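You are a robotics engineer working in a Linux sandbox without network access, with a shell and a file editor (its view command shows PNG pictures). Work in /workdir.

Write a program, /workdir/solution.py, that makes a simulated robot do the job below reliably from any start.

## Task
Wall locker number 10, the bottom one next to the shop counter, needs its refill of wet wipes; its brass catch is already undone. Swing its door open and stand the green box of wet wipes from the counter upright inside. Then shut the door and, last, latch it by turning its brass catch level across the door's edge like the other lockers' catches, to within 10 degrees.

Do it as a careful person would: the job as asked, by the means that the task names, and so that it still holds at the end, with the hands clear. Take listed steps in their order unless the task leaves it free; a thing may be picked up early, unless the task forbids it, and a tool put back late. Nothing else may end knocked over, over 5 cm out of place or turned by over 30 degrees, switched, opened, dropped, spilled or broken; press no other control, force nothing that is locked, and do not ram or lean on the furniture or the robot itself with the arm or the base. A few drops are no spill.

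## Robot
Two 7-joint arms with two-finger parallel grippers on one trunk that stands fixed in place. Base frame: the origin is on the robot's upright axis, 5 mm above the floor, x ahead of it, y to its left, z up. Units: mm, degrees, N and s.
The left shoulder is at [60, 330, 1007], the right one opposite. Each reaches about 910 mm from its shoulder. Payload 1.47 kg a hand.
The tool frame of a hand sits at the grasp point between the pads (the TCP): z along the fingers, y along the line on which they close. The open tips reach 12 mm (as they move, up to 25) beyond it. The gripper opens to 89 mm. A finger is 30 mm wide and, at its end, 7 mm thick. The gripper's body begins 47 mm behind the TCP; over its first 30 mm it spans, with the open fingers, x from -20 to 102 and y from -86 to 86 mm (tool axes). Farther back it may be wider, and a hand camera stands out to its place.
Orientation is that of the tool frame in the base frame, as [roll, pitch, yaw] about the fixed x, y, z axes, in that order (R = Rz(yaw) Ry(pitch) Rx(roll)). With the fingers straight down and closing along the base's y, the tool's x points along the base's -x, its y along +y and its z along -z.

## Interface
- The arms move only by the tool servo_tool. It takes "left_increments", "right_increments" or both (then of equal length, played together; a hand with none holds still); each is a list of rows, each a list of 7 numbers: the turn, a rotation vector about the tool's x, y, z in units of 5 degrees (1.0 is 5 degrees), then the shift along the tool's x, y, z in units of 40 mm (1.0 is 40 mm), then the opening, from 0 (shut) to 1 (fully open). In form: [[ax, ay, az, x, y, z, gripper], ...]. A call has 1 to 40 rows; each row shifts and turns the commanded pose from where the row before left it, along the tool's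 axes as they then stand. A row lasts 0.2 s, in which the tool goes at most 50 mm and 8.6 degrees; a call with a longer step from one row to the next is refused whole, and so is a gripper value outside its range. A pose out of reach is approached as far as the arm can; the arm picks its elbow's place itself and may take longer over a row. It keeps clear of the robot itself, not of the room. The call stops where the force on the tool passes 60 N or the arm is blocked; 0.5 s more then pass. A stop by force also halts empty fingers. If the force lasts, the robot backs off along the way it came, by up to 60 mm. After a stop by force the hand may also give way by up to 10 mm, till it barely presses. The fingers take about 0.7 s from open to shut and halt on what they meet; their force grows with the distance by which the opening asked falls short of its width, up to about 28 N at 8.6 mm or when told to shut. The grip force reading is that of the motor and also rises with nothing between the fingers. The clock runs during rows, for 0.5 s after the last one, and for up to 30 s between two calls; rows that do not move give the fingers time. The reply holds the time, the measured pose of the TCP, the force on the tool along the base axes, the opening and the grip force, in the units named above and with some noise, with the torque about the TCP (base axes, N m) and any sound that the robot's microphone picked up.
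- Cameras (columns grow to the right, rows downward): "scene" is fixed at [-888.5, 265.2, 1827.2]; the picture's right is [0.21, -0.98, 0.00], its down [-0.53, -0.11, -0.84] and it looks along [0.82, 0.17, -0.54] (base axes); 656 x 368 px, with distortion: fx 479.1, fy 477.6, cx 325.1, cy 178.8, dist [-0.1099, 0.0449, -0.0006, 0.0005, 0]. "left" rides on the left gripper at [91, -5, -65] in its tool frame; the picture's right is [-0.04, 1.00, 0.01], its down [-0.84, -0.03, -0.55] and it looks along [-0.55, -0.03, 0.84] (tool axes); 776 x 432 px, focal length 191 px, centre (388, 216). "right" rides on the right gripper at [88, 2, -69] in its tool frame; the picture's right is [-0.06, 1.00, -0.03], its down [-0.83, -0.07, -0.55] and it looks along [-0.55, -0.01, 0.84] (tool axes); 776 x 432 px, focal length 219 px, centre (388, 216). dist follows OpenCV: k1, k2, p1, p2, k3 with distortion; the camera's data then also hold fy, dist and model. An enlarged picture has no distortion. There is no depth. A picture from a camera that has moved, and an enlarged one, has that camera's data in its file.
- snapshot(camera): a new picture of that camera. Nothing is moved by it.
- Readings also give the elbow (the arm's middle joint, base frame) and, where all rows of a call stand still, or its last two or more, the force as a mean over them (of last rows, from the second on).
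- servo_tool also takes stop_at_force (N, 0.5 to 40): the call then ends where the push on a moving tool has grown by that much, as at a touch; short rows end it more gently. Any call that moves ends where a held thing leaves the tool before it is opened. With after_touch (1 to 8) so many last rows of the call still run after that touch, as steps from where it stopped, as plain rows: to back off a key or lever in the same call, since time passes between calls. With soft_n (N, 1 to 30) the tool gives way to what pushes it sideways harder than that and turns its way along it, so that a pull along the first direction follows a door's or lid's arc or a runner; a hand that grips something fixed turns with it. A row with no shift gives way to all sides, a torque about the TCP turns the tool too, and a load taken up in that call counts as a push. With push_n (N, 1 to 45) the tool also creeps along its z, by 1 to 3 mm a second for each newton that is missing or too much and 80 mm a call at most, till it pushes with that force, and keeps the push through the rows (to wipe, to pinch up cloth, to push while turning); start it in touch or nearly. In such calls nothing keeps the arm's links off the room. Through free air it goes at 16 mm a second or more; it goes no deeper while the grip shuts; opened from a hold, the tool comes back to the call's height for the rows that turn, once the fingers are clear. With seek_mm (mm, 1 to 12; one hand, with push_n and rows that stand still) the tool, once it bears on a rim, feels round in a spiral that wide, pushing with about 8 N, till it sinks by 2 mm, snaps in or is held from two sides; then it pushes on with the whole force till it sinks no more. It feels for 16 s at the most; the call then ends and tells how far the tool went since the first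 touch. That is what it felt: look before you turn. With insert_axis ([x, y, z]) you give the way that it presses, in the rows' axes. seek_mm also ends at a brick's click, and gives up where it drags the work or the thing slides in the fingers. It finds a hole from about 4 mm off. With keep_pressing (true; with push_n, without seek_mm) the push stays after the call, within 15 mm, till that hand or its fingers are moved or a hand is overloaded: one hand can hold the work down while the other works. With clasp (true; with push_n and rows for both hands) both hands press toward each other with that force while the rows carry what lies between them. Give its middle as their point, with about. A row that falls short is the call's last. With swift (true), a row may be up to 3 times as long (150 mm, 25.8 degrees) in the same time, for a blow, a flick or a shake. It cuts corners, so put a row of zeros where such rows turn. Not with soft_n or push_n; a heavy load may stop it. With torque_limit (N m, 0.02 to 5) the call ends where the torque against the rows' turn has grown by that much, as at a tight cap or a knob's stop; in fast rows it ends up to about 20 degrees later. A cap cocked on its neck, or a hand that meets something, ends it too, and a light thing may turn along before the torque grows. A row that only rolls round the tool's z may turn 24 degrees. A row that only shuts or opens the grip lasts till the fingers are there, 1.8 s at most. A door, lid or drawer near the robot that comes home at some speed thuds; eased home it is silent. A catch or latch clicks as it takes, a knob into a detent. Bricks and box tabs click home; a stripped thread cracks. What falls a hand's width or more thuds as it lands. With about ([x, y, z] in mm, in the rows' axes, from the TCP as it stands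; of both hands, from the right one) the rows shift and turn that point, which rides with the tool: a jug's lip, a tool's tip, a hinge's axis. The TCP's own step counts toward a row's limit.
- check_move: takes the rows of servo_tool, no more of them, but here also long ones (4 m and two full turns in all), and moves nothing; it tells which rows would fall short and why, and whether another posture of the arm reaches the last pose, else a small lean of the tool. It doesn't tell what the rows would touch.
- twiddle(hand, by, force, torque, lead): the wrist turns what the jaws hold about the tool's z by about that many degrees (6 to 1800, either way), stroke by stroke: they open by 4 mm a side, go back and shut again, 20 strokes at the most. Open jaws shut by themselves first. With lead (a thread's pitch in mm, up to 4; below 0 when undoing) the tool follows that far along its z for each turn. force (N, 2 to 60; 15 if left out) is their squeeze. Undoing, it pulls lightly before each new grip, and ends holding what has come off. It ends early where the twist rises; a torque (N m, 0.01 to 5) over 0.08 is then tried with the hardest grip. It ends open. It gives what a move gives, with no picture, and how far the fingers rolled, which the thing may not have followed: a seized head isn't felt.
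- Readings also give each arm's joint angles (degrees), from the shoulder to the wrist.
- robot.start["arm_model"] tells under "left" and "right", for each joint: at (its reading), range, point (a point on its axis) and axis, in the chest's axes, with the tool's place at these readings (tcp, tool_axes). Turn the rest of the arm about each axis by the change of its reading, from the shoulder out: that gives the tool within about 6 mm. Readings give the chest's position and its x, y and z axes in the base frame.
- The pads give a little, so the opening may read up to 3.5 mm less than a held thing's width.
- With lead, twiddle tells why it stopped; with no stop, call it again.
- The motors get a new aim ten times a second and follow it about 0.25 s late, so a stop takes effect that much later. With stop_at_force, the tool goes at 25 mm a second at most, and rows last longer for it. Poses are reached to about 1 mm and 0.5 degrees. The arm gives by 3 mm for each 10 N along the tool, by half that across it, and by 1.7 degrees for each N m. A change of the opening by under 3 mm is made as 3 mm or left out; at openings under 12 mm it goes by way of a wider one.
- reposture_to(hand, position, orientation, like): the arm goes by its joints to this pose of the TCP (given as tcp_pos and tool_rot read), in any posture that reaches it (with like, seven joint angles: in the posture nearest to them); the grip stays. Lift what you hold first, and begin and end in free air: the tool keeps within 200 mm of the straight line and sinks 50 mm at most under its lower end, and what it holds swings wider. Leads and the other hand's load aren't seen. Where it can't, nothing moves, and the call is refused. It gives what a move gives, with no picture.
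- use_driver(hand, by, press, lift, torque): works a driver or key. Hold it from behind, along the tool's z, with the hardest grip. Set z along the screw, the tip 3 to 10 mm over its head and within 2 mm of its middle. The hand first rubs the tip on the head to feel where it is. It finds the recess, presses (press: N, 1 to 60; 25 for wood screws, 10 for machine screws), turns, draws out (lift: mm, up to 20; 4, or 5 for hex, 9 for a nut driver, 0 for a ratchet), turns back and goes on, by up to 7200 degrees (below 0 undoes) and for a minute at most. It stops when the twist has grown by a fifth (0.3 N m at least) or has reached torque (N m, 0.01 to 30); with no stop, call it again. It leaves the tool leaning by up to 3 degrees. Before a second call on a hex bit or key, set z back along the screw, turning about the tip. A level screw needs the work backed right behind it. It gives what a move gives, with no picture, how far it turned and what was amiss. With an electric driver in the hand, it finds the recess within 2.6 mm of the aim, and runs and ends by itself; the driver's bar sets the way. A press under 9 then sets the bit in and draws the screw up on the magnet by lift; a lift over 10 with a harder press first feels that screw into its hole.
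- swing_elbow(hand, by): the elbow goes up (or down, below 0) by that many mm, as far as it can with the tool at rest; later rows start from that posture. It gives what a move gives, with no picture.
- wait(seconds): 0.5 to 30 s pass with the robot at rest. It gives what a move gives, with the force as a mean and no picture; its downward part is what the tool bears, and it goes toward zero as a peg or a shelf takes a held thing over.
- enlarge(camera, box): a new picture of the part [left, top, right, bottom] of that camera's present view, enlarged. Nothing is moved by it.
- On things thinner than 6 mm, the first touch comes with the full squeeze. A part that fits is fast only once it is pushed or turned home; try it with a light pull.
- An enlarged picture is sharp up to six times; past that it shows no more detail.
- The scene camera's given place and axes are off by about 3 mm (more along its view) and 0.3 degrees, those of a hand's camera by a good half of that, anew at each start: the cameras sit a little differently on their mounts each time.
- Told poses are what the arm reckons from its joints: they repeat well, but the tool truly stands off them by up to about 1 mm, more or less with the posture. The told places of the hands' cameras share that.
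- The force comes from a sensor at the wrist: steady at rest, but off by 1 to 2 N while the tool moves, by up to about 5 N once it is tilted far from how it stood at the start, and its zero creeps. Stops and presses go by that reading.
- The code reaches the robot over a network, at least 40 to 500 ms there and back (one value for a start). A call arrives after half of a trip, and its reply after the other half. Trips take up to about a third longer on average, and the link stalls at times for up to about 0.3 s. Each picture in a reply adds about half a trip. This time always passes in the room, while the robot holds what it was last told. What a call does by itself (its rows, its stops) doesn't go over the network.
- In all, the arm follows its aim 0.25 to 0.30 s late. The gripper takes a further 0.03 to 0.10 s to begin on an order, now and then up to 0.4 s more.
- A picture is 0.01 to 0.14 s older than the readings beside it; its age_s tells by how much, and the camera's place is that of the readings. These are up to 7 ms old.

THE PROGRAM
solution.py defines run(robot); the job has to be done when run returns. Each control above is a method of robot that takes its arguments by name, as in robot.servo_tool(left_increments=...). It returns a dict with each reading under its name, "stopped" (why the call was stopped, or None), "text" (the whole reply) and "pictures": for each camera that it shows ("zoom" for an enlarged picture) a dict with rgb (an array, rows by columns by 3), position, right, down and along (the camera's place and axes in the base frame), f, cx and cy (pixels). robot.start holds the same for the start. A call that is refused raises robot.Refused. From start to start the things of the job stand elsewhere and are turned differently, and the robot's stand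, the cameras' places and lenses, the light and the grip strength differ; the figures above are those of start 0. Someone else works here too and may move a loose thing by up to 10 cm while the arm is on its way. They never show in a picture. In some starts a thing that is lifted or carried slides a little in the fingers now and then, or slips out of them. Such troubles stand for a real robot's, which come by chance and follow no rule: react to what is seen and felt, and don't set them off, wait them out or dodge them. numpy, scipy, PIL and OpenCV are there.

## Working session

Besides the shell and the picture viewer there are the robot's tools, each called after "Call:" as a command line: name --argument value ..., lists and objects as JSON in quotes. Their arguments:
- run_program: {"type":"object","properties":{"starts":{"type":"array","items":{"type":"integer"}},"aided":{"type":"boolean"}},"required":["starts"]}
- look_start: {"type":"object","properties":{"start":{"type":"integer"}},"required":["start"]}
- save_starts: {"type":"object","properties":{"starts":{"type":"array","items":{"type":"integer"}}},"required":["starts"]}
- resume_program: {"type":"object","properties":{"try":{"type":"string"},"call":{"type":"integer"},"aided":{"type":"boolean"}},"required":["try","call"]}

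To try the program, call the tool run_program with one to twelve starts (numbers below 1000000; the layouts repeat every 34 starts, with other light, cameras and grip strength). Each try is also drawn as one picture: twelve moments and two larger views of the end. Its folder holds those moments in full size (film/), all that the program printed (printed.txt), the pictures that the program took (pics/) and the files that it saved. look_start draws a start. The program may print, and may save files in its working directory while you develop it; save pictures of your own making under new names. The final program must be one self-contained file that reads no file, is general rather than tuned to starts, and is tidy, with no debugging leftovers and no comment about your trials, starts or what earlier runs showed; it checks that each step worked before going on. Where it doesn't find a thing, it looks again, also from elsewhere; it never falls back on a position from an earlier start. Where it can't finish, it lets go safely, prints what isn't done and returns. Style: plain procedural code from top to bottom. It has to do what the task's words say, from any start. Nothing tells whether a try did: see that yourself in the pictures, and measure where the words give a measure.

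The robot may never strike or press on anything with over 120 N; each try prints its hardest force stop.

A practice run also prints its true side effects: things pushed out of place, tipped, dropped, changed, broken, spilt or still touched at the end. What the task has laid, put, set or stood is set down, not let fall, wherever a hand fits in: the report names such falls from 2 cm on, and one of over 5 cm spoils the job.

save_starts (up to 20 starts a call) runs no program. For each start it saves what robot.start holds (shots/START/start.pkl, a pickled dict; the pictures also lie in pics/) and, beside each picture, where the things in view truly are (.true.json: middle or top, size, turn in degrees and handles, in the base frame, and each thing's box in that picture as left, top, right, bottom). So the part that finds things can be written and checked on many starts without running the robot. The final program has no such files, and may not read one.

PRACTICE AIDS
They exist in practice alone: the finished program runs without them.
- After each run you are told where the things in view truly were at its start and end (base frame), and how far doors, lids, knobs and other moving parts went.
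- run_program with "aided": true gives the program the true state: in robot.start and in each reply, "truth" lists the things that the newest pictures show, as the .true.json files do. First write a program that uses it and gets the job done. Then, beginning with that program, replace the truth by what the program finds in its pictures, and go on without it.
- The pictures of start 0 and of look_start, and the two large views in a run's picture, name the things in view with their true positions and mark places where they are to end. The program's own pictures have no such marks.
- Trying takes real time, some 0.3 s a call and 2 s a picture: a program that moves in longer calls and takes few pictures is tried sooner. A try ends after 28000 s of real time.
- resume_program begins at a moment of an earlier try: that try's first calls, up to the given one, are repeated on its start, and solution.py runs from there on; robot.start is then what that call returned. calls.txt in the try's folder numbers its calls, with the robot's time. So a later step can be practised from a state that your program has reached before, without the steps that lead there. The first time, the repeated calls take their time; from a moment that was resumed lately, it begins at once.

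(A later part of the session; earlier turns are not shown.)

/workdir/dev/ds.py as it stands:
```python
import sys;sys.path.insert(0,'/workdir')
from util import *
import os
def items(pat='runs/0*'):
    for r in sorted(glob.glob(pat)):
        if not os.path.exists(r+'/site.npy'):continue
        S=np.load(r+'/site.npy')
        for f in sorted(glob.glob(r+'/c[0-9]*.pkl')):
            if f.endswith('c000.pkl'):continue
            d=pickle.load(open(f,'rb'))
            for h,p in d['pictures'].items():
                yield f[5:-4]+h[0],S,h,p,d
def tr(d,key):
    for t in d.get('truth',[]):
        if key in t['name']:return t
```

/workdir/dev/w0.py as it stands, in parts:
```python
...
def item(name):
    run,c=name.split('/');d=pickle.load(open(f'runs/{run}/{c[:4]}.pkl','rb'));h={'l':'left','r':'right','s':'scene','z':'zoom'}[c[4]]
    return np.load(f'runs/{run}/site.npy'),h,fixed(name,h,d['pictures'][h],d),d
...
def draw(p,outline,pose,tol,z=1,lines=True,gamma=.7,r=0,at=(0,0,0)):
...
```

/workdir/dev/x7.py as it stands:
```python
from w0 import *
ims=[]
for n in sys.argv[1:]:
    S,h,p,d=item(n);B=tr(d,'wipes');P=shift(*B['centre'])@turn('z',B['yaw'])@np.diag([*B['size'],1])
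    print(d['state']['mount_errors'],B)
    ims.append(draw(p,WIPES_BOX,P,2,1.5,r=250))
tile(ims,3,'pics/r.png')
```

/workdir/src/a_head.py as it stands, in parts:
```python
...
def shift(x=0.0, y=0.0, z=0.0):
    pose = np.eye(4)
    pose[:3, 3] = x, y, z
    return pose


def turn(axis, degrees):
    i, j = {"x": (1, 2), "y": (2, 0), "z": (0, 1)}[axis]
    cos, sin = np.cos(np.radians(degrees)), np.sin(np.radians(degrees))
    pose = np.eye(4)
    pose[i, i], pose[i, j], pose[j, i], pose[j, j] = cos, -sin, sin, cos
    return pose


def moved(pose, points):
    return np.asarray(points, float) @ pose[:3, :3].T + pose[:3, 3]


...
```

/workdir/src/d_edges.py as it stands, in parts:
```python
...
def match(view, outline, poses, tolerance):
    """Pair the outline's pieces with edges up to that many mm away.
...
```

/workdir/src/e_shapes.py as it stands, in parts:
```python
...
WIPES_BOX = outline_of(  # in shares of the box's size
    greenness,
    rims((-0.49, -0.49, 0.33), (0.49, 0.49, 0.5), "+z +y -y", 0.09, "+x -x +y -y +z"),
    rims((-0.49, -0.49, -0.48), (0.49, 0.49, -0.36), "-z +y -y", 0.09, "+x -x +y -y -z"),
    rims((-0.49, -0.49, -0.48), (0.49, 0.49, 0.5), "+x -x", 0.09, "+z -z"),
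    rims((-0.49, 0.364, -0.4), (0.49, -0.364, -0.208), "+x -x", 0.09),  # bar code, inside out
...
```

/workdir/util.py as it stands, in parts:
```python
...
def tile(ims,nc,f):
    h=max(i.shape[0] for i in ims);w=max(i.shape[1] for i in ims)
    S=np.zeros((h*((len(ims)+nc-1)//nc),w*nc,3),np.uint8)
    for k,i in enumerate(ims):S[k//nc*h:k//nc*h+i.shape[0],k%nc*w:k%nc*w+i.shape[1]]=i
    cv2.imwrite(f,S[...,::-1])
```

Call:
run_program --starts '[106,104,109,115,116,118]' --aided true

```text
start 106: the program ran to its end; ended at 296 s after 151 calls; force stops 0; side effects: none; picture: runs/023_start106/film.png
truly, at the start (base frame, mm): locker ten door middle [675.0, -233.0, 1141.0], turned to 0.0 degrees (shut 0.0, open 88.0); wet wipes box middle [806.0, 125.0, 931.0], turned -60.0 degrees; locker ten catch middle [563.0, -325.0, 1169.0], turned to 90.0 degrees (shut 0.0, open 90.0); locker eight door middle [469.0, -437.0, 1381.0], turned to 0.0 degrees (shut 0.0, open 88.0); locker eleven door middle [469.0, -437.0, 1141.0], turned to 0.0 degrees (shut 0.0, open 88.0); locker seven catch middle [569.0, -318.0, 1400.0], turned to -0.0 degrees (shut 0.0, open 90.0); locker eleven catch middle [363.0, -523.0, 1160.0], turned to -0.0 degrees (shut 0.0, open 90.0); locker eight catch middle [363.0, -523.0, 1400.0], turned to -0.0 degrees (shut 0.0, open 90.0); locker seven door middle [675.0, -233.0, 1381.0], turned to 0.0 degrees (shut 0.0, open 88.0); locker nine door middle [263.0, -641.0, 1381.0], turned to 0.0 degrees (shut 0.0, open 88.0); locker twelve door middle [263.0, -641.0, 1141.0], turned to 0.0 degrees (shut 0.0, open 88.0); locker five door middle [469.0, -437.0, 1621.0], turned to 0.0 degrees (shut 0.0, open 88.0)
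truly, at the end (base frame, mm): locker ten door middle [675.0, -233.0, 1141.0], turned to 0.0 degrees (shut 0.0, open 88.0); locker ten catch middle [569.0, -318.0, 1160.0], turned to -0.0 degrees (shut 0.0, open 90.0); locker seven catch middle [569.0, -318.0, 1400.0], turned to -0.0 degrees (shut 0.0, open 90.0); locker seven door middle [675.0, -233.0, 1381.0], turned to 0.0 degrees (shut 0.0, open 88.0); locker eleven door middle [469.0, -437.0, 1141.0], turned to 0.0 degrees (shut 0.0, open 88.0); locker eight door middle [469.0, -437.0, 1381.0], turned to 0.0 degrees (shut 0.0, open 88.0); locker eleven catch middle [363.0, -523.0, 1160.0], turned to -0.0 degrees (shut 0.0, open 90.0); locker eight catch middle [363.0, -523.0, 1400.0], turned to -0.0 degrees (shut 0.0, open 90.0); locker four door middle [675.0, -233.0, 1621.0], turned to 0.0 degrees (shut 0.0, open 88.0); locker five door middle [469.0, -437.0, 1621.0], turned to 0.0 degrees (shut 0.0, open 88.0)
truly, parts that move: locker ten door turns from 0 (shut) to 88 (open) degrees: 0 at the start, 0 to 84.8 on the way, 0 at the end; locker ten catch turns from 0 (shut) to 90 (open) degrees: 90 at the start, -0 to 90 on the way, -0 at the end; locker eight door turns from 0 (shut) to 88 (open) degrees: 0 at the start, 0 to 0 on the way, 0 at the end; locker eleven door turns from 0 (shut) to 88 (open) degrees: 0 at the start, 0 to 0 on the way, 0 at the end; locker seven catch turns from 0 (shut) to 90 (open) degrees: -0 at the start, -0 to -0 on the way, -0 at the end; locker eleven catch turns from 0 (shut) to 90 (open) degrees: -0 at the start, -0 to -0 on the way, -0 at the end; locker eight catch turns from 0 (shut) to 90 (open) degrees: -0 at the start, -0 to -0 on the way, -0 at the end; locker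 seven door turns from 0 (shut) to 88 (open) degrees: 0 at the start, 0 to 0 on the way, 0 at the end
> pick_up_box | > hand_over | > turn_catch | Done: locker 10 is filled and latched

start 104: the program ran to its end; ended at 272 s after 174 calls; force stops 0; side effects: none; picture: runs/023_start104/film.png
truly, at the start (base frame, mm): locker ten door middle [706.0, 312.0, 1144.0], turned to 0.0 degrees (shut 0.0, open 88.0); wet wipes box middle [631.0, 664.0, 937.0], turned 172.0 degrees; locker ten catch middle [688.0, 168.0, 1173.0], turned to 90.0 degrees (shut 0.0, open 90.0); locker eight door middle [698.0, 22.0, 1384.0], turned to 0.0 degrees (shut 0.0, open 88.0); locker eleven door middle [698.0, 22.0, 1144.0], turned to 0.0 degrees (shut 0.0, open 88.0); locker eleven catch middle [680.0, -113.0, 1164.0], turned to -0.0 degrees (shut 0.0, open 90.0); locker seven catch middle [688.0, 177.0, 1404.0], turned to -0.0 degrees (shut 0.0, open 90.0); locker eight catch middle [680.0, -113.0, 1404.0], turned to -0.0 degrees (shut 0.0, open 90.0)
truly, at the end (base frame, mm): locker ten door middle [706.0, 312.0, 1144.0], turned to -0.0 degrees (shut 0.0, open 88.0); locker ten catch middle [688.0, 177.0, 1164.0], turned to 0.0 degrees (shut 0.0, open 90.0); locker seven catch middle [688.0, 177.0, 1404.0], turned to -0.0 degrees (shut 0.0, open 90.0); locker seven door middle [706.0, 312.0, 1384.0], turned to 0.0 degrees (shut 0.0, open 88.0); coconut cologne bottle middle [317.0, -573.0, 1283.0], turned -179.0 degrees; coconut cologne bottle middle [249.0, -572.0, 1283.0], turned -165.0 degrees; strawberry cologne bottle middle [385.0, -574.0, 1283.0], turned -168.0 degrees; coconut cologne bottle middle [182.0, -572.0, 1283.0], turned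 -170.0 degrees; locker eleven door middle [698.0, 22.0, 1144.0], turned to 0.0 degrees (shut 0.0, open 88.0); locker eight door middle [698.0, 22.0, 1384.0], turned to 0.0 degrees (shut 0.0, open 88.0); strawberry cologne bottle middle [453.0, -576.0, 1283.0], turned -168.0 degrees; strawberry cologne bottle middle [384.0, -644.0, 1283.0], turned -174.0 degrees; coconut cologne bottle middle [182.0, -639.0, 1283.0], turned 162.0 degrees; strawberry cologne bottle middle [523.0, -578.0, 1283.0], turned -175.0 degrees; strawberry cologne bottle middle [452.0, -649.0, 1283.0], turned 176.0 degrees; locker eleven catch middle [680.0, -113.0, 1164.0], turned to -0.0 degrees (shut 0.0, open 90.0)
truly, parts that move: locker ten door turns from 0 (shut) to 88 (open) degrees: 0 at the start, 0 to 84.2 on the way, -0 at the end; locker ten catch turns from 0 (shut) to 90 (open) degrees: 90 at the start, -0 to 90 on the way, 0 at the end; locker eight door turns from 0 (shut) to 88 (open) degrees: 0 at the start, 0 to 0 on the way, 0 at the end; locker eleven door turns from 0 (shut) to 88 (open) degrees: 0 at the start, 0 to 0 on the way, 0 at the end; locker eleven catch turns from 0 (shut) to 90 (open) degrees: -0 at the start, -0 to -0 on the way, -0 at the end; locker seven catch turns from 0 (shut) to 90 (open) degrees: -0 at the start, -0 to -0 on the way, -0 at the end; locker eight catch turns from 0 (shut) to 90 (open) degrees: -0 at the start, -0 to -0 on the way, -0 at the end; locker seven door turns from 0 (shut) to 88 (open) degrees: 0 at the start, 0 to 0 on the way, 0 at the end
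> pick_up_box | > hand_over | > hand_over | > turn_catch | < can_follow FALSE | Done: locker 10 is filled and latched

start 109: the program ran to its end; ended at 270 s after 159 calls; force stops 0; side effects: none; picture: runs/023_start109/film.png
truly, at the start (base frame, mm): locker ten door middle [624.0, 356.0, 1146.0], turned to 0.0 degrees (shut 0.0, open 88.0); wet wipes box middle [364.0, 715.0, 935.0], turned 84.0 degrees; locker ten catch middle [617.0, 211.0, 1174.0], turned to 90.0 degrees (shut 0.0, open 90.0); locker eight door middle [638.0, 66.0, 1386.0], turned to 0.0 degrees (shut 0.0, open 88.0); locker eleven door middle [638.0, 66.0, 1146.0], turned to 0.0 degrees (shut 0.0, open 88.0); locker eleven catch middle [630.0, -69.0, 1165.0], turned to -0.0 degrees (shut 0.0, open 90.0); locker eight catch middle [630.0, -69.0, 1405.0], turned to -0.0 degrees (shut 0.0, open 90.0); locker seven catch middle [617.0, 220.0, 1405.0], turned to -0.0 degrees (shut 0.0, open 90.0); locker seven door middle [624.0, 356.0, 1386.0], turned to 0.0 degrees (shut 0.0, open 88.0); locker nine door middle [652.0, -223.0, 1386.0], turned to 0.0 degrees (shut 0.0, open 88.0)
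truly, at the end (base frame, mm): locker ten door middle [624.0, 356.0, 1146.0], turned to 0.0 degrees (shut 0.0, open 88.0); locker ten catch middle [617.0, 220.0, 1166.0], turned to 0.0 degrees (shut 0.0, open 90.0); locker seven catch middle [617.0, 220.0, 1405.0], turned to -0.0 degrees (shut 0.0, open 90.0); locker seven door middle [624.0, 356.0, 1386.0], turned to 0.0 degrees (shut 0.0, open 88.0); locker eleven catch middle [630.0, -69.0, 1165.0], turned to -0.0 degrees (shut 0.0, open 90.0); locker eleven door middle [638.0, 66.0, 1146.0], turned to 0.0 degrees (shut 0.0, open 88.0); locker eight door middle [638.0, 66.0, 1386.0], turned to 0.0 degrees (shut 0.0, open 88.0); locker twelve door middle [652.0, -223.0, 1146.0], turned to 0.0 degrees (shut 0.0, open 88.0); locker eight catch middle [630.0, -69.0, 1405.0], turned to -0.0 degrees (shut 0.0, open 90.0); locker nine door middle [652.0, -223.0, 1386.0], turned to 0.0 degrees (shut 0.0, open 88.0); locker twelve catch middle [644.0, -359.0, 1165.0], turned to -0.0 degrees (shut 0.0, open 90.0); locker nine catch middle [644.0, -359.0, 1405.0], turned to -0.0 degrees (shut 0.0, open 90.0); locker four door middle [624.0, 356.0, 1626.0], turned to 0.0 degrees (shut 0.0, open 88.0); strawberry cologne bottle middle [370.0, -551.0, 1284.0], turned -163.0 degrees; strawberry cologne bottle middle [438.0, -548.0, 1284.0], turned -164.0 degrees; coconut cologne bottle middle [302.0, -554.0, 1284.0], turned -175.0 degrees
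truly, parts that move: locker ten door turns from 0 (shut) to 88 (open) degrees: 0 at the start, 0 to 84.2 on the way, 0 at the end; locker ten catch turns from 0 (shut) to 90 (open) degrees: 90 at the start, -0 to 90 on the way, 0 at the end; locker eight door turns from 0 (shut) to 88 (open) degrees: 0 at the start, 0 to 0 on the way, 0 at the end; locker eleven door turns from 0 (shut) to 88 (open) degrees: 0 at the start, 0 to 0 on the way, 0 at the end; locker eleven catch turns from 0 (shut) to 90 (open) degrees: -0 at the start, -0 to -0 on the way, -0 at the end; locker eight catch turns from 0 (shut) to 90 (open) degrees: -0 at the start, -0 to -0 on the way, -0 at the end; locker seven catch turns from 0 (shut) to 90 (open) degrees: -0 at the start, -0 to -0 on the way, -0 at the end; locker seven door turns from 0 (shut) to 88 (open) degrees: 0 at the start, 0 to 0 on the way, 0 at the end
> pick_up_box | > hand_over | > hand_over | > turn_catch | Done: locker 10 is filled and latched

start 115: the program ran to its end; ended at 333 s after 172 calls; force stops 0; side effects: none; picture: runs/023_start115/film.png
truly, at the start (base frame, mm): locker ten door middle [690.0, 349.0, 1141.0], turned to 0.0 degrees (shut 0.0, open 88.0); wet wipes box middle [551.0, 688.0, 938.0], turned 79.0 degrees; locker ten catch middle [677.0, 205.0, 1169.0], turned to 90.0 degrees (shut 0.0, open 90.0); locker eleven catch middle [679.0, -76.0, 1160.0], turned to -0.0 degrees (shut 0.0, open 90.0); locker eight door middle [693.0, 59.0, 1381.0], turned to 0.0 degrees (shut 0.0, open 88.0); locker eight catch middle [679.0, -76.0, 1400.0], turned to -0.0 degrees (shut 0.0, open 90.0); locker eleven door middle [693.0, 59.0, 1141.0], turned to 0.0 degrees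 (shut 0.0, open 88.0); locker seven catch middle [677.0, 214.0, 1400.0], turned to -0.0 degrees (shut 0.0, open 90.0); locker seven door middle [690.0, 349.0, 1381.0], turned to 0.0 degrees (shut 0.0, open 88.0)
truly, at the end (base frame, mm): locker ten door middle [690.0, 349.0, 1141.0], turned to 0.0 degrees (shut 0.0, open 88.0); locker ten catch middle [677.0, 214.0, 1160.0], turned to 0.0 degrees (shut 0.0, open 90.0); locker seven catch middle [677.0, 214.0, 1400.0], turned to -0.0 degrees (shut 0.0, open 90.0); coconut cologne bottle middle [264.0, -550.0, 1279.0], turned -163.0 degrees; coconut cologne bottle middle [332.0, -548.0, 1279.0], turned -177.0 degrees; locker seven door middle [690.0, 349.0, 1381.0], turned to 0.0 degrees (shut 0.0, open 88.0); coconut cologne bottle middle [197.0, -552.0, 1279.0], turned -168.0 degrees; strawberry cologne bottle middle [400.0, -547.0, 1279.0], turned -166.0 degrees; locker eleven door middle [693.0, 59.0, 1141.0], turned to 0.0 degrees (shut 0.0, open 88.0); locker eight door middle [693.0, 59.0, 1381.0], turned to 0.0 degrees (shut 0.0, open 88.0); strawberry cologne bottle middle [469.0, -547.0, 1279.0], turned -166.0 degrees; coconut cologne bottle middle [333.0, -618.0, 1279.0], turned 168.0 degrees; strawberry cologne bottle middle [402.0, -617.0, 1279.0], turned -172.0 degrees; strawberry cologne bottle middle [538.0, -546.0, 1279.0], turned -173.0 degrees; strawberry cologne bottle middle [469.0, -619.0, 1279.0], turned 178.0 degrees; locker eleven catch middle [679.0, -76.0, 1160.0], turned to -0.0 degrees (shut 0.0, open 90.0)
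truly, parts that move: locker ten door turns from 0 (shut) to 88 (open) degrees: 0 at the start, 0 to 83.9 on the way, 0 at the end; locker ten catch turns from 0 (shut) to 90 (open) degrees: 90 at the start, -0 to 90 on the way, 0 at the end; locker eleven catch turns from 0 (shut) to 90 (open) degrees: -0 at the start, -0 to -0 on the way, -0 at the end; locker eight door turns from 0 (shut) to 88 (open) degrees: 0 at the start, 0 to 0 on the way, 0 at the end; locker eight catch turns from 0 (shut) to 90 (open) degrees: -0 at the start, -0 to -0 on the way, -0 at the end; locker eleven door turns from 0 (shut) to 88 (open) degrees: 0 at the start, 0 to 0 on the way, 0 at the end; locker seven catch turns from 0 (shut) to 90 (open) degrees: -0 at the start, -0 to -0 on the way, -0 at the end; locker seven door turns from 0 (shut) to 88 (open) degrees: 0 at the start, 0 to 0 on the way, 0 at the end
> pick_up_box | > hand_over | > hand_over | > turn_catch | Done: locker 10 is filled and latched

start 116: the program ran to its end; ended at 239 s after 144 calls; force stops 0; side effects: none; picture: runs/023_start116/film.png
truly, at the start (base frame, mm): locker ten door middle [633.0, -212.0, 1150.0], turned to 0.0 degrees (shut 0.0, open 88.0); wet wipes box middle [683.0, 178.0, 943.0], turned -123.0 degrees; locker ten catch middle [526.0, -309.0, 1178.0], turned to 90.0 degrees (shut 0.0, open 90.0); locker eight door middle [439.0, -427.0, 1390.0], turned to 0.0 degrees (shut 0.0, open 88.0); locker eleven door middle [439.0, -427.0, 1150.0], turned to 0.0 degrees (shut 0.0, open 88.0); locker seven catch middle [532.0, -303.0, 1409.0], turned to -0.0 degrees (shut 0.0, open 90.0); locker eight catch middle [338.0, -518.0, 1409.0], turned to -0.0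 degrees (shut 0.0, open 90.0); locker eleven catch middle [338.0, -518.0, 1169.0], turned to -0.0 degrees (shut 0.0, open 90.0); locker seven door middle [633.0, -212.0, 1390.0], turned to 0.0 degrees (shut 0.0, open 88.0); locker nine door middle [245.0, -643.0, 1390.0], turned to 0.0 degrees (shut 0.0, open 88.0); locker five door middle [439.0, -427.0, 1630.0], turned to 0.0 degrees (shut 0.0, open 88.0); locker twelve door middle [245.0, -643.0, 1150.0], turned to 0.0 degrees (shut 0.0, open 88.0)
truly, at the end (base frame, mm): locker ten door middle [633.0, -212.0, 1150.0], turned to 0.0 degrees (shut 0.0, open 88.0); locker ten catch middle [532.0, -303.0, 1169.0], turned to 0.0 degrees (shut 0.0, open 90.0); locker nine door middle [245.0, -643.0, 1390.0], turned to 0.0 degrees (shut 0.0, open 88.0); locker eight catch middle [338.0, -518.0, 1409.0], turned to -0.0 degrees (shut 0.0, open 90.0); locker twelve door middle [245.0, -643.0, 1150.0], turned to 0.0 degrees (shut 0.0, open 88.0); locker eleven catch middle [338.0, -518.0, 1169.0], turned to -0.0 degrees (shut 0.0, open 90.0); locker nine catch middle [143.0, -734.0, 1409.0], turned to -0.0 degrees (shut 0.0, open 90.0); locker twelve catch middle [143.0, -734.0, 1169.0], turned to -0.0 degrees (shut 0.0, open 90.0); locker eleven door middle [439.0, -427.0, 1150.0], turned to 0.0 degrees (shut 0.0, open 88.0); locker eight door middle [439.0, -427.0, 1390.0], turned to 0.0 degrees (shut 0.0, open 88.0); locker seven catch middle [532.0, -303.0, 1409.0], turned to -0.0 degrees (shut 0.0, open 90.0); locker seven door middle [633.0, -212.0, 1390.0], turned to 0.0 degrees (shut 0.0, open 88.0); strawberry cologne bottle middle [-83.0, -770.0, 1288.0], turned 144.0 degrees; locker six door middle [245.0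, -643.0, 1630.0], turned to 0.0 degrees (shut 0.0, open 88.0); talc cologne bottle middle [-33.0, -816.0, 1288.0], turned 154.0 degrees; strawberry cologne bottle middle [-135.0, -724.0, 1288.0], turned 151.0 degrees
truly, parts that move: locker ten door turns from 0 (shut) to 88 (open) degrees: 0 at the start, 0 to 84.9 on the way, 0 at the end; locker ten catch turns from 0 (shut) to 90 (open) degrees: 90 at the start, -0 to 90 on the way, 0 at the end; locker eight door turns from 0 (shut) to 88 (open) degrees: 0 at the start, 0 to 0 on the way, 0 at the end; locker eleven door turns from 0 (shut) to 88 (open) degrees: 0 at the start, 0 to 0 on the way, 0 at the end; locker seven catch turns from 0 (shut) to 90 (open) degrees: -0 at the start, -0 to -0 on the way, -0 at the end; locker eight catch turns from 0 (shut) to 90 (open) degrees: -0 at the start, -0 to -0 on the way, -0 at the end; locker eleven catch turns from 0 (shut) to 90 (open) degrees: -0 at the start, -0 to -0 on the way, -0 at the end; locker seven door turns from 0 (shut) to 88 (open) degrees: 0 at the start, 0 to 0 on the way, 0 at the end
> pick_up_box | > hand_over | > turn_catch | Done: locker 10 is filled and latched

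start 118: the program ran to its end; ended at 328 s after 198 calls; force stops 0; side effects: none; picture: runs/023_start118/film.png
truly, at the start (base frame, mm): locker ten door middle [708.0, -251.0, 1150.0], turned to 0.0 degrees (shut 0.0, open 88.0); wet wipes box middle [865.0, 76.0, 948.0], turned -142.0 degrees; locker ten catch middle [596.0, -343.0, 1178.0], turned to 90.0 degrees (shut 0.0, open 90.0); locker eight door middle [503.0, -456.0, 1390.0], turned to 0.0 degrees (shut 0.0, open 88.0); locker eight catch middle [397.0, -541.0, 1409.0], turned to -0.0 degrees (shut 0.0, open 90.0); locker eleven door middle [503.0, -456.0, 1150.0], turned to 0.0 degrees (shut 0.0, open 88.0); locker seven catch middle [602.0, -336.0, 1409.0], turned to -0.0 degrees (shut 0.0, open 90.0); locker eleven catch middle [397.0, -541.0, 1169.0], turned to -0.0 degrees (shut 0.0, open 90.0); locker seven door middle [708.0, -251.0, 1390.0], turned to 0.0 degrees (shut 0.0, open 88.0)
truly, at the end (base frame, mm): locker ten door middle [708.0, -251.0, 1150.0], turned to 0.0 degrees (shut 0.0, open 88.0); locker ten catch middle [602.0, -336.0, 1169.0], turned to -0.0 degrees (shut 0.0, open 90.0); locker nine door middle [298.0, -661.0, 1390.0], turned to 0.0 degrees (shut 0.0, open 88.0); locker eight catch middle [397.0, -541.0, 1409.0], turned to -0.0 degrees (shut 0.0, open 90.0); locker twelve door middle [298.0, -661.0, 1150.0], turned to 0.0 degrees (shut 0.0, open 88.0); locker twelve catch middle [192.0, -747.0, 1169.0], turned to -0.0 degrees (shut 0.0, open 90.0); locker eleven catch middle [397.0, -541.0, 1169.0], turned to -0.0 degrees (shut 0.0, open 90.0); locker seven catch middle [602.0, -336.0, 1409.0], turned to -0.0 degrees (shut 0.0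, open 90.0); locker eleven door middle [503.0, -456.0, 1150.0], turned to 0.0 degrees (shut 0.0, open 88.0); locker seven door middle [708.0, -251.0, 1390.0], turned to 0.0 degrees (shut 0.0, open 88.0); strawberry cologne bottle middle [-36.0, -771.0, 1288.0], turned 141.0 degrees; strawberry cologne bottle middle [-86.0, -722.0, 1288.0], turned 148.0 degrees; locker eight door middle [503.0, -456.0, 1390.0], turned to 0.0 degrees (shut 0.0, open 88.0); talc cologne bottle middle [11.0, -819.0, 1288.0], turned 151.0 degrees; strawberry cologne bottle middle [-134.0, -673.0, 1288.0], turned 149.0 degrees; talc cologne bottle middle [57.0, -868.0, 1288.0], turned 126.0 degrees
truly, parts that move: locker ten door turns from 0 (shut) to 88 (open) degrees: 0 at the start, 0 to 84.9 on the way, 0 at the end; locker ten catch turns from 0 (shut) to 90 (open) degrees: 90 at the start, -0 to 90 on the way, -0 at the end; locker eight door turns from 0 (shut) to 88 (open) degrees: 0 at the start, 0 to 0 on the way, 0 at the end; locker eight catch turns from 0 (shut) to 90 (open) degrees: -0 at the start, -0 to -0 on the way, -0 at the end; locker eleven door turns from 0 (shut) to 88 (open) degrees: 0 at the start, 0 to 0 on the way, 0 at the end; locker seven catch turns from 0 (shut) to 90 (open) degrees: -0 at the start, -0 to -0 on the way, -0 at the end; locker eleven catch turns from 0 (shut) to 90 (open) degrees: -0 at the start, -0 to -0 on the way, -0 at the end; locker seven door turns from 0 (shut) to 88 (open) degrees: 0 at the start, 0 to 0 on the way, 0 at the end
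> pick_up_box | > hand_over | > hand_over | > turn_catch | Done: locker 10 is filled and latched
```

```bash
cd /workdir && cat > dev/st.py <<'E'
import sys,re,glob,numpy as np,collections
num=lambda s:[float(x) for x in re.findall(r'-?\d+\.?\d*',s)]
SZ=[]
for f in sorted(glob.glob(f'runs/{sys.argv[1]}*/log.txt')):
    step='';F=collections.defaultdict(float);W=[];G=0;last={};box=[]
    for l in open(f):
        m=re.match(r'> (survey|pick|hand_o|stow|swing_door \d|turn)',l)
        if m:step={'swing_door 8':'open','swing_door 0':'shut'}.get(m[1],m[1][:4])
        m=re.match(r'  #(\d+)',l)
        if m:n=m[1]
        m=re.match(r'  #\d+ (\w+) (\w) .*F\[(.*?)\].* w([\d.]+)/([\d.]+)(.*)',l)
        if m:
            k=step if m[1]=='servo' else 'trav';F[k]=max(F[k],np.linalg.norm(num(m[3])));w,g=float(m[4]),float(m[5])
            if w>55 and g>5:G=max(G,g);box.append(w)
            x=re.sub(r'(door|catch)=\S+','',m[6]).strip()
            if x and not(step in('stow','shut') and 'grew' in x or 'touch' in x and step in('stow','shut')):W.append(f'#{n} {step} {x[:40]}')
        if 'REFUSED' in l:W.append(f'#{n} refused')
        m=re.match(r'  = (\w+) sh (\S+) sc (\S+) \[(.*?)\] *(?:ERR (.*))?',l)
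        if m:
            o,sh,sc,e=m[1],float(m[2]),float(m[3]),num(m[5] or '')
            if o=='WIPES_BOX':
                if sh<.5 or e and (max(map(abs,e[:3]))>4 or abs(e[6]-e[7])>3 or abs(e[3])>3 and e[7]<10):W.append(f'#{n} {step} box sh{sh} '+re.sub(' +',' ',m[5] or ''))
                if e and step=='pick':sz=e[4:6]
            elif o in('ALL_DOORS','OTHER_DOORS'):
                if sc>120 and e and max(map(abs,e[:3]))>3 or o=='ALL_DOORS' and sc<=120:W.append(f'#{n} {step} site sc{sc:.0f} {e}')
            elif 'DOOR' in o and 'AFAR' not in o:
                if sh>.5 and e and abs(e[0])>.8 or o=='SWUNG_DOOR' and sh<=.5:W.append(f'#{n} {step} door sh{sh} {e}')
            elif 'CATCH' in o and (sh>.3 and e and abs(e[0])>2.5 or sh<=.3 and step in('turn','surv')):W.append(f'#{n} {step} catch sh{sh} {e}')
    if 'sz' in globals():SZ.append(sz)
    print(f[5:-8],' '.join(f'{k}{v:.0f}' for k,v in F.items() if v>3),f'grip{G:.0f} w{box[0] if box else 0}..{min(box,default=0)}','|',' | '.join(W))
if SZ:print('size bias',np.mean(SZ,0),np.std(SZ,0))
E
python dev/st.py 023
```

```text
023_start104 trav5 pick3 hand7 open6 shut11 turn5 grip12 w70.5..69.9 | #11 pick box sh0.5 [-4.7 -3.3 1.6] yaw 0.1 size [ 1.5 -4.4] tilt 0/0 | #18 pick box sh0.66 [-3.3 -0.9 5.9] yaw 0.4 size [ 2.8 -3.6] tilt 0/0 | #68 open catch sh0.46 [3.4] | #120 stow box sh0.85 [-4.6 -1.3 -3.2] yaw -0.2 size [-0.6 -4.1] tilt 0/0 | #124 stow the force on the tool changed by as much | #127 stow box sh0.75 [-12.1 -1.3 -3.1] yaw 1.6 size [-2.9 -2.4] tilt 0/0 | #145 shut heard: click | #146 shut the force on the tool changed by as much
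023_start106 trav3 pick3 open11 shut6 turn6 grip12 w67.7..66.8 | #9 pick box sh0.87 [-4.2 1.7 0.2] yaw -0.3 size [1.4 0.5] tilt 0/0 | #77 open catch sh0.47 [3.7] | #101 stow the force on the tool changed by as much | #104 stow box sh0.72 [-9.2 0.9 -0.8] yaw 0.4 size [-1.3 -2.5] tilt 0/0 | #118 shut heard: click | #119 shut the force on the tool changed by as much | #123 shut catch sh0.47 [3.9]
023_start109 trav3 open4 shut7 turn18 grip12 w73.6..73.6 | #9 pick box sh0.67 [6.6 2.2 2.7] yaw -0.7 size [1. 0.4] tilt 0/0 | #112 stow the force on the tool changed by as much | #115 stow box sh0.83 [-4.7 -0.3 0.6] yaw 0.7 size [-0.9 -1. ] tilt 0/0 | #128 shut heard: click | #129 shut the force on the tool changed by as much
023_start115 trav6 pick6 hand3 open4 shut9 turn11 grip23 w65.6..64.0 | #8 pick box sh0.53 [5.4 2.7 2.3] yaw 0.1 size [1.5 0.9] tilt 0/0 | #119 stow the force on the tool changed by as much | #122 stow box sh0.7 [-7.3 3.1 -0.9] yaw 1.8 size [-0.8 -3.3] tilt 0/0 | #141 shut heard: click | #142 shut the force on the tool changed by as much
023_start116 open12 shut8 turn12 grip11 w72.9..72.4 | #9 pick box sh0.82 [-7.4 -0. 1.2] yaw -0.7 size [0.4 0.9] tilt 0/0 | #99 stow the force on the tool changed by as much | #102 stow box sh0.81 [-4.1 -0.6 -1.2] yaw -0.0 size [-0.6 -0.5] tilt 0/0 | #115 shut heard: click | #116 shut the force on the tool changed by as much | #120 shut catch sh0.45 [3.7]
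023_start118 trav3 pick3 open14 hand4 shut5 turn8 grip12 w67.7..62.7 | #9 pick box sh0.49 [-0.9 2.9 -1.6] yaw 0.6 size [1.9 1.1] tilt 0/0 | #49 open catch sh0.46 [3.9] | #134 stow the force on the tool changed by as much | #137 stow box sh0.78 [-5.4 0.3 -1.5] yaw 0.2 size [-0.4 -5.1] tilt 0/0 | #152 shut heard: click | #153 shut the force on the tool changed by as much | #157 shut catch sh0.47 [4.0]
size bias [ 0.66666667 -0.01666667] [0.9067647  0.60115629]
```

```bash
cd /workdir && export OMP_NUM_THREADS=1 OPENBLAS_NUM_THREADS=1 && grep -E "WIPES|^> (pick|hand|stow)" runs/023_start104/log.txt | sed -E 's/ +/ /g' | cut -c1-150; python - <<'E'
import re
for r in ('104','118','115','106'):
    print(r,end=' ');prev={}
    for m in re.finditer(r'#(\d+) \w+ (\w) .* w([\d.]+)/([\d.]+)',open(f'runs/023_start{r}/log.txt').read()):
        w,g=float(m[3]),float(m[4]);p=prev.get(m[2],(0,0))
        if 55<w<88 and (g>1 or p[1]>1) and (abs(w-p[0])>.2 or abs(g-p[1])>1.5):print(f'{m[2]}{m[1]}:'+(f'({p[0]})' if p[1]<1 else '')+f'{w}/{g:.0f}',end=' ')
        prev[m[2]]=w,g
    print()
E
python dev/x7.py 023_start104/c011z 023_start104/c018l 023_start104/c127r 023_start106/c104r 023_start115/c122r 023_start118/c009z | sed -E 's/.*name/name/' | cut -c1-200
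```

```text
> pick_up_box
 = WIPES_BOX sh 0.50 sc 84 [ 0.2 7.3 -0.2 -6.8 -0.4 -4.9] ERR [-4.7 -3.3 1.6] yaw 0.1 size [ 1.5 -4.4] tilt 0/0
 = WIPES_BOX sh 0.66 sc 58 [1.1 2.5 3.6 0.3 1.1 1.2] ERR [-3.3 -0.9 5.9] yaw 0.4 size [ 2.8 -3.6] tilt 0/0
 = WIPES_BOX sh 0.77 sc 72 [ 3.3 0.4 1.4 -0. -2.8 3.4] ERR [ 0. -0.8 2. ] yaw 0.4 size [-0.6 -1.3] tilt 0/0
> hand_over
 = WIPES_BOX sh 0.84 sc 67 [ 0.1 0.1 2. -0.1 0.7 0.2 0.1] ERR [ 1.2 -0.5 -0.3] yaw 0.1 size [-0.6 -1.2] tilt 0/1
 = WIPES_BOX sh 0.69 sc 119 [-0.3 0.3 1.8 -0.1 0.5 0. 3.8] ERR [-0.3 -3. -2. ] yaw -0.1 size [-0.6 1.4] tilt 1/1
 = WIPES_BOX sh 0.68 sc 128 [-0.3 -0. -1.5 -0.8 -2.5 -0.3 0.4] ERR [-0.9 -0.4 -0.9] yaw -0.2 size [-0.6 1.7] tilt 2/1
> stow_box
 = WIPES_BOX sh 0.81 sc 105 [ 2.5 -0.3 -0.7 -0.6 2. -0.7 -4.8] ERR [-2. -1.9 -3.7] yaw 0.6 size [-0.6 -3.2] tilt 0/0
> hand_over
 = WIPES_BOX sh 0.81 sc 105 [ 0.3 -0. -0.5 -0.3 -0.1 -0. -0.9] ERR [-2.1 -2.5 -3.7] yaw 0.8 size [-0.6 -3.8] tilt 0/0
 = WIPES_BOX sh 0.72 sc 164 [-2.6 -0.4 1.3 1.5 -0.9 0.5 4.4] ERR [-1.3 0.5 -1.8] yaw -1.5 size [-0.6 -0.9] tilt 1/1
 = WIPES_BOX sh 0.75 sc 190 [-0.4 0.2 0.3 0.2 0.2 -0.1 0.4] ERR [-1.2 1. -1.6] yaw -1.6 size [-0.6 -0.5] tilt 1/1
> stow_box
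 = WIPES_BOX sh 0.84 sc 111 [ 2.1 -0.2 -2.5 -0.3 0.2 0. -4.3] ERR [-0.2 3.7 -2.2] yaw -0.5 size [-0.6 -3.5] tilt 1/1
 = WIPES_BOX sh 0.85 sc 112 [ 0.1 -0. -0.3 -0.1 0.1 0. -0.9] ERR [-4.6 -1.3 -3.2] yaw -0.2 size [-0.6 -4.1] tilt 0/0
 = WIPES_BOX sh 0.83 sc 110 [ 0.2 0.3 0.5 -0.3 0.4 -0.2 0.6] ERR [-3.8 -1.2 -3.3] yaw -0.2 size [-0.6 -3.7] tilt 0/1
 = WIPES_BOX sh 0.75 sc 85 [-8.3 1.9 -1.2 1.1 -2. 1.9] ERR [-12.1 -1.3 -3.1] yaw 1.6 size [-2.9 -2.4] tilt 0/0
104 l27:(74.0)71.3/1 l28:70.5/7 l30:70.5/11 l31:69.9/10 r56:(74.0)70.5/4 r57:70.5/7 r59:70.5/11 l102:(74.0)70.5/9 l103:69.9/10 l114:70.5/12 
118 r24:(70.7)68.0/5 r25:67.7/7 r26:67.2/8 r27:67.2/10 r30:66.5/12 r32:65.6/11 r34:64.8/12 l83:(68.0)65.6/7 l84:64.8/9 l85:64.4/10 l87:63.9/12 l96:63.6/11 r118:(64.8)62.7/11 r124:63.2/10 
115 l23:(68.0)65.6/10 l25:65.2/16 l27:65.2/21 r57:(68.0)65.6/13 r58:64.8/16 r59:64.3/22 r85:64.8/22 l104:(65.2)64.3/16 l105:64.0/17 l106:64.0/22 l110:64.8/23 l111:64.0/21 
106 l24:(70.7)67.7/7 l26:67.1/9 r60:(70.7)67.1/8 r62:66.8/10 r66:67.1/11 Traceback (most recent call last):
  File "/workdir/dev/x7.py", line 5, in <module>
    print(d['state']['mount_errors'],B)
          ~~~~~~~~~~^^^^^^^^^^^^^^^^
KeyError: 'mount_errors'
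```

View /workdir/pics/r.png

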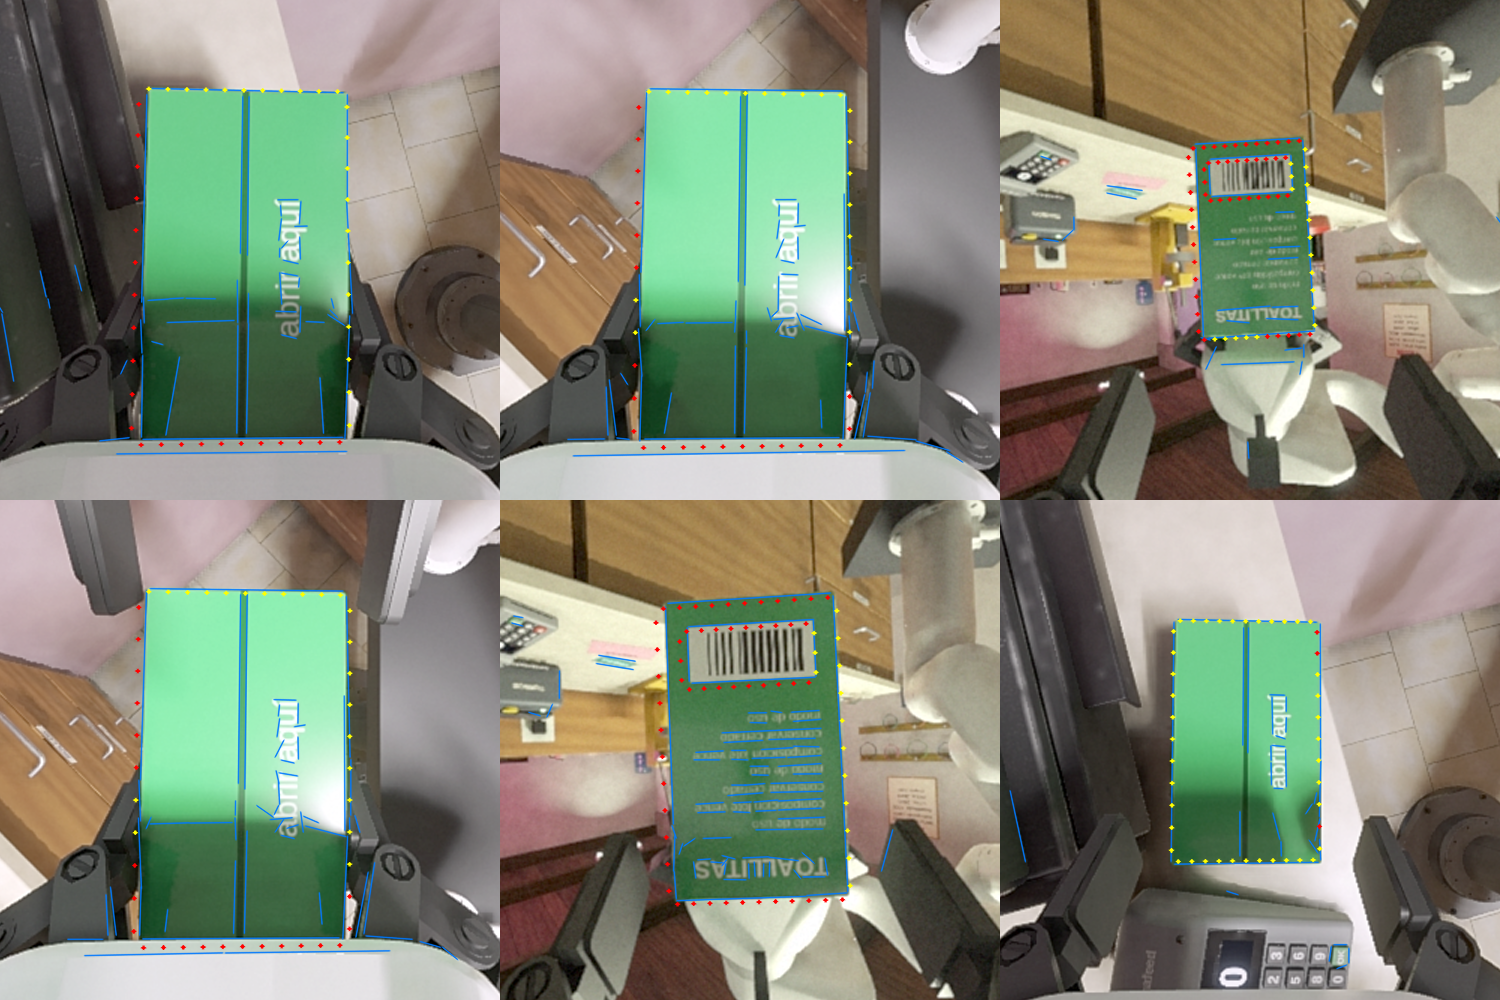

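```bash
cd /workdir && export OMP_NUM_THREADS=1 OPENBLAS_NUM_THREADS=1 && grep -B2 -A1 -E "crack|crunch|crush" runs/*/log.txt runs/00[5-9]*/printed.txt runs/01[0-2]*/printed.txt 2>/dev/null | sed -E 's/ (p|F|T|q)\[[^]]*\]//g; s/ +/ /g; s/door=.*catch=\S+//' | cut -c6-120 | head -30; cat > dev/x7.py <<'E'
from w0 import *
ims=[]
for n in sys.argv[1:]:
    S,h,p,d=item(n);B=tr(d,'wipes');P=shift(*B['centre'])@turn('z',B['yaw'])@np.diag([*B['size'],1]);m=d['state']['mounts'].get(h)
    print(n,m and np.array([m.x,m.y,m.z,100*m.share]),B['size'],'foot',B['foot_top_z'][0]-S[2,3],moved(np.linalg.inv(S),B['centre']),'site dz',(d['state']['site']-S)[2,3].round(1))
    ims.append(draw(p,WIPES_BOX,P,2,1.5 if h!='zoom' else .9,r=200))
tile(ims,3,'pics/r.png')
E
python dev/x7.py 023_start104/c011z 023_start104/c018l 023_start104/c127l 023_start106/c104r 023_start115/c122l 023_start118/c009z && cp pics/r.png pics/r2.png
```

```text
011_start4/log.txt- #34 servo r t59 n4 w88.9/0.0 
011_start4/log.txt-> close_on_box right
011_start4/log.txt: #35 servo r t61 n2 w57.3/21.6  heard: crack
011_start4/log.txt- #36 servo r t63 n2 w88.9/0.0 

011_start8/log.txt- #14 servo r t22 n4 w88.9/0.1 
011_start8/log.txt-> close_on_box right
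011_start8/log.txt: #15 servo r t24 n2 w59.7/23.2  heard: crack
011_start8/log.txt- #16 servo r t26 n8 w43.7/21.3 

012_start8/log.txt-59.0 63.6 13.6 False 63.6 13.8 False
012_start8/log.txt- #84 servo r t124 n2 w88.9/0.1 
012_start8/log.txt: #85 servo r t126 n2 w62.8/14.0  heard: crack
012_start8/log.txt-58.0 62.8 14.0 True 62.8 14.3 False

013_start4/log.txt- #57 servo l t104 n2 w62.8/17.3 
013_start4/log.txt-10 62.8 17.3 
013_start4/log.txt: #58 servo l t106 n2 w60.8/16.7  heard: crack
013_start4/log.txt-13 60.8 16.7 CRACK

013_start8/log.txt- #82 servo r t126 n2 w63.6/10.4 
013_start8/log.txt-7 63.6 10.4 
013_start8/log.txt: #83 servo r t128 n2 w61.2/12.0  heard: crack
013_start8/log.txt-10 61.2 12.0 CRACK
023_start104/c011z None [118.0, 71.0, 118.0] foot -156.0 [-78.7 217.5 -97. ] site dz 1.0
023_start104/c018l [-0.1 -1.2 -0.9 69.6] [118.0, 71.0, 118.0] foot -156.0 [-78.7 217.5 -97. ] site dz 1.0
023_start104/c127l [-0.1 -1.2 -0.9 69.6] [118.0, 71.0, 118.0] foot 0.0 [ 100.5 -120.8   59. ] site dz -0.4
023_start106/c104r [ 0.4  1.3 -2.5 64.3] [114.0, 69.0, 114.0] foot 0.0 [  91.5 -136.7   57. ] site dz 0.5
023_start115/c122l [-1.4 -0.5  2.9 83.6] [128.0, 67.0, 128.0] foot 0.0 [ 105.2 -121.9   64. ] site dz 2.3
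023_start118/c009z None [128.0, 69.0, 128.0] foot -157.0 [-114.7  209.2  -92. ] site dz -2.7
```

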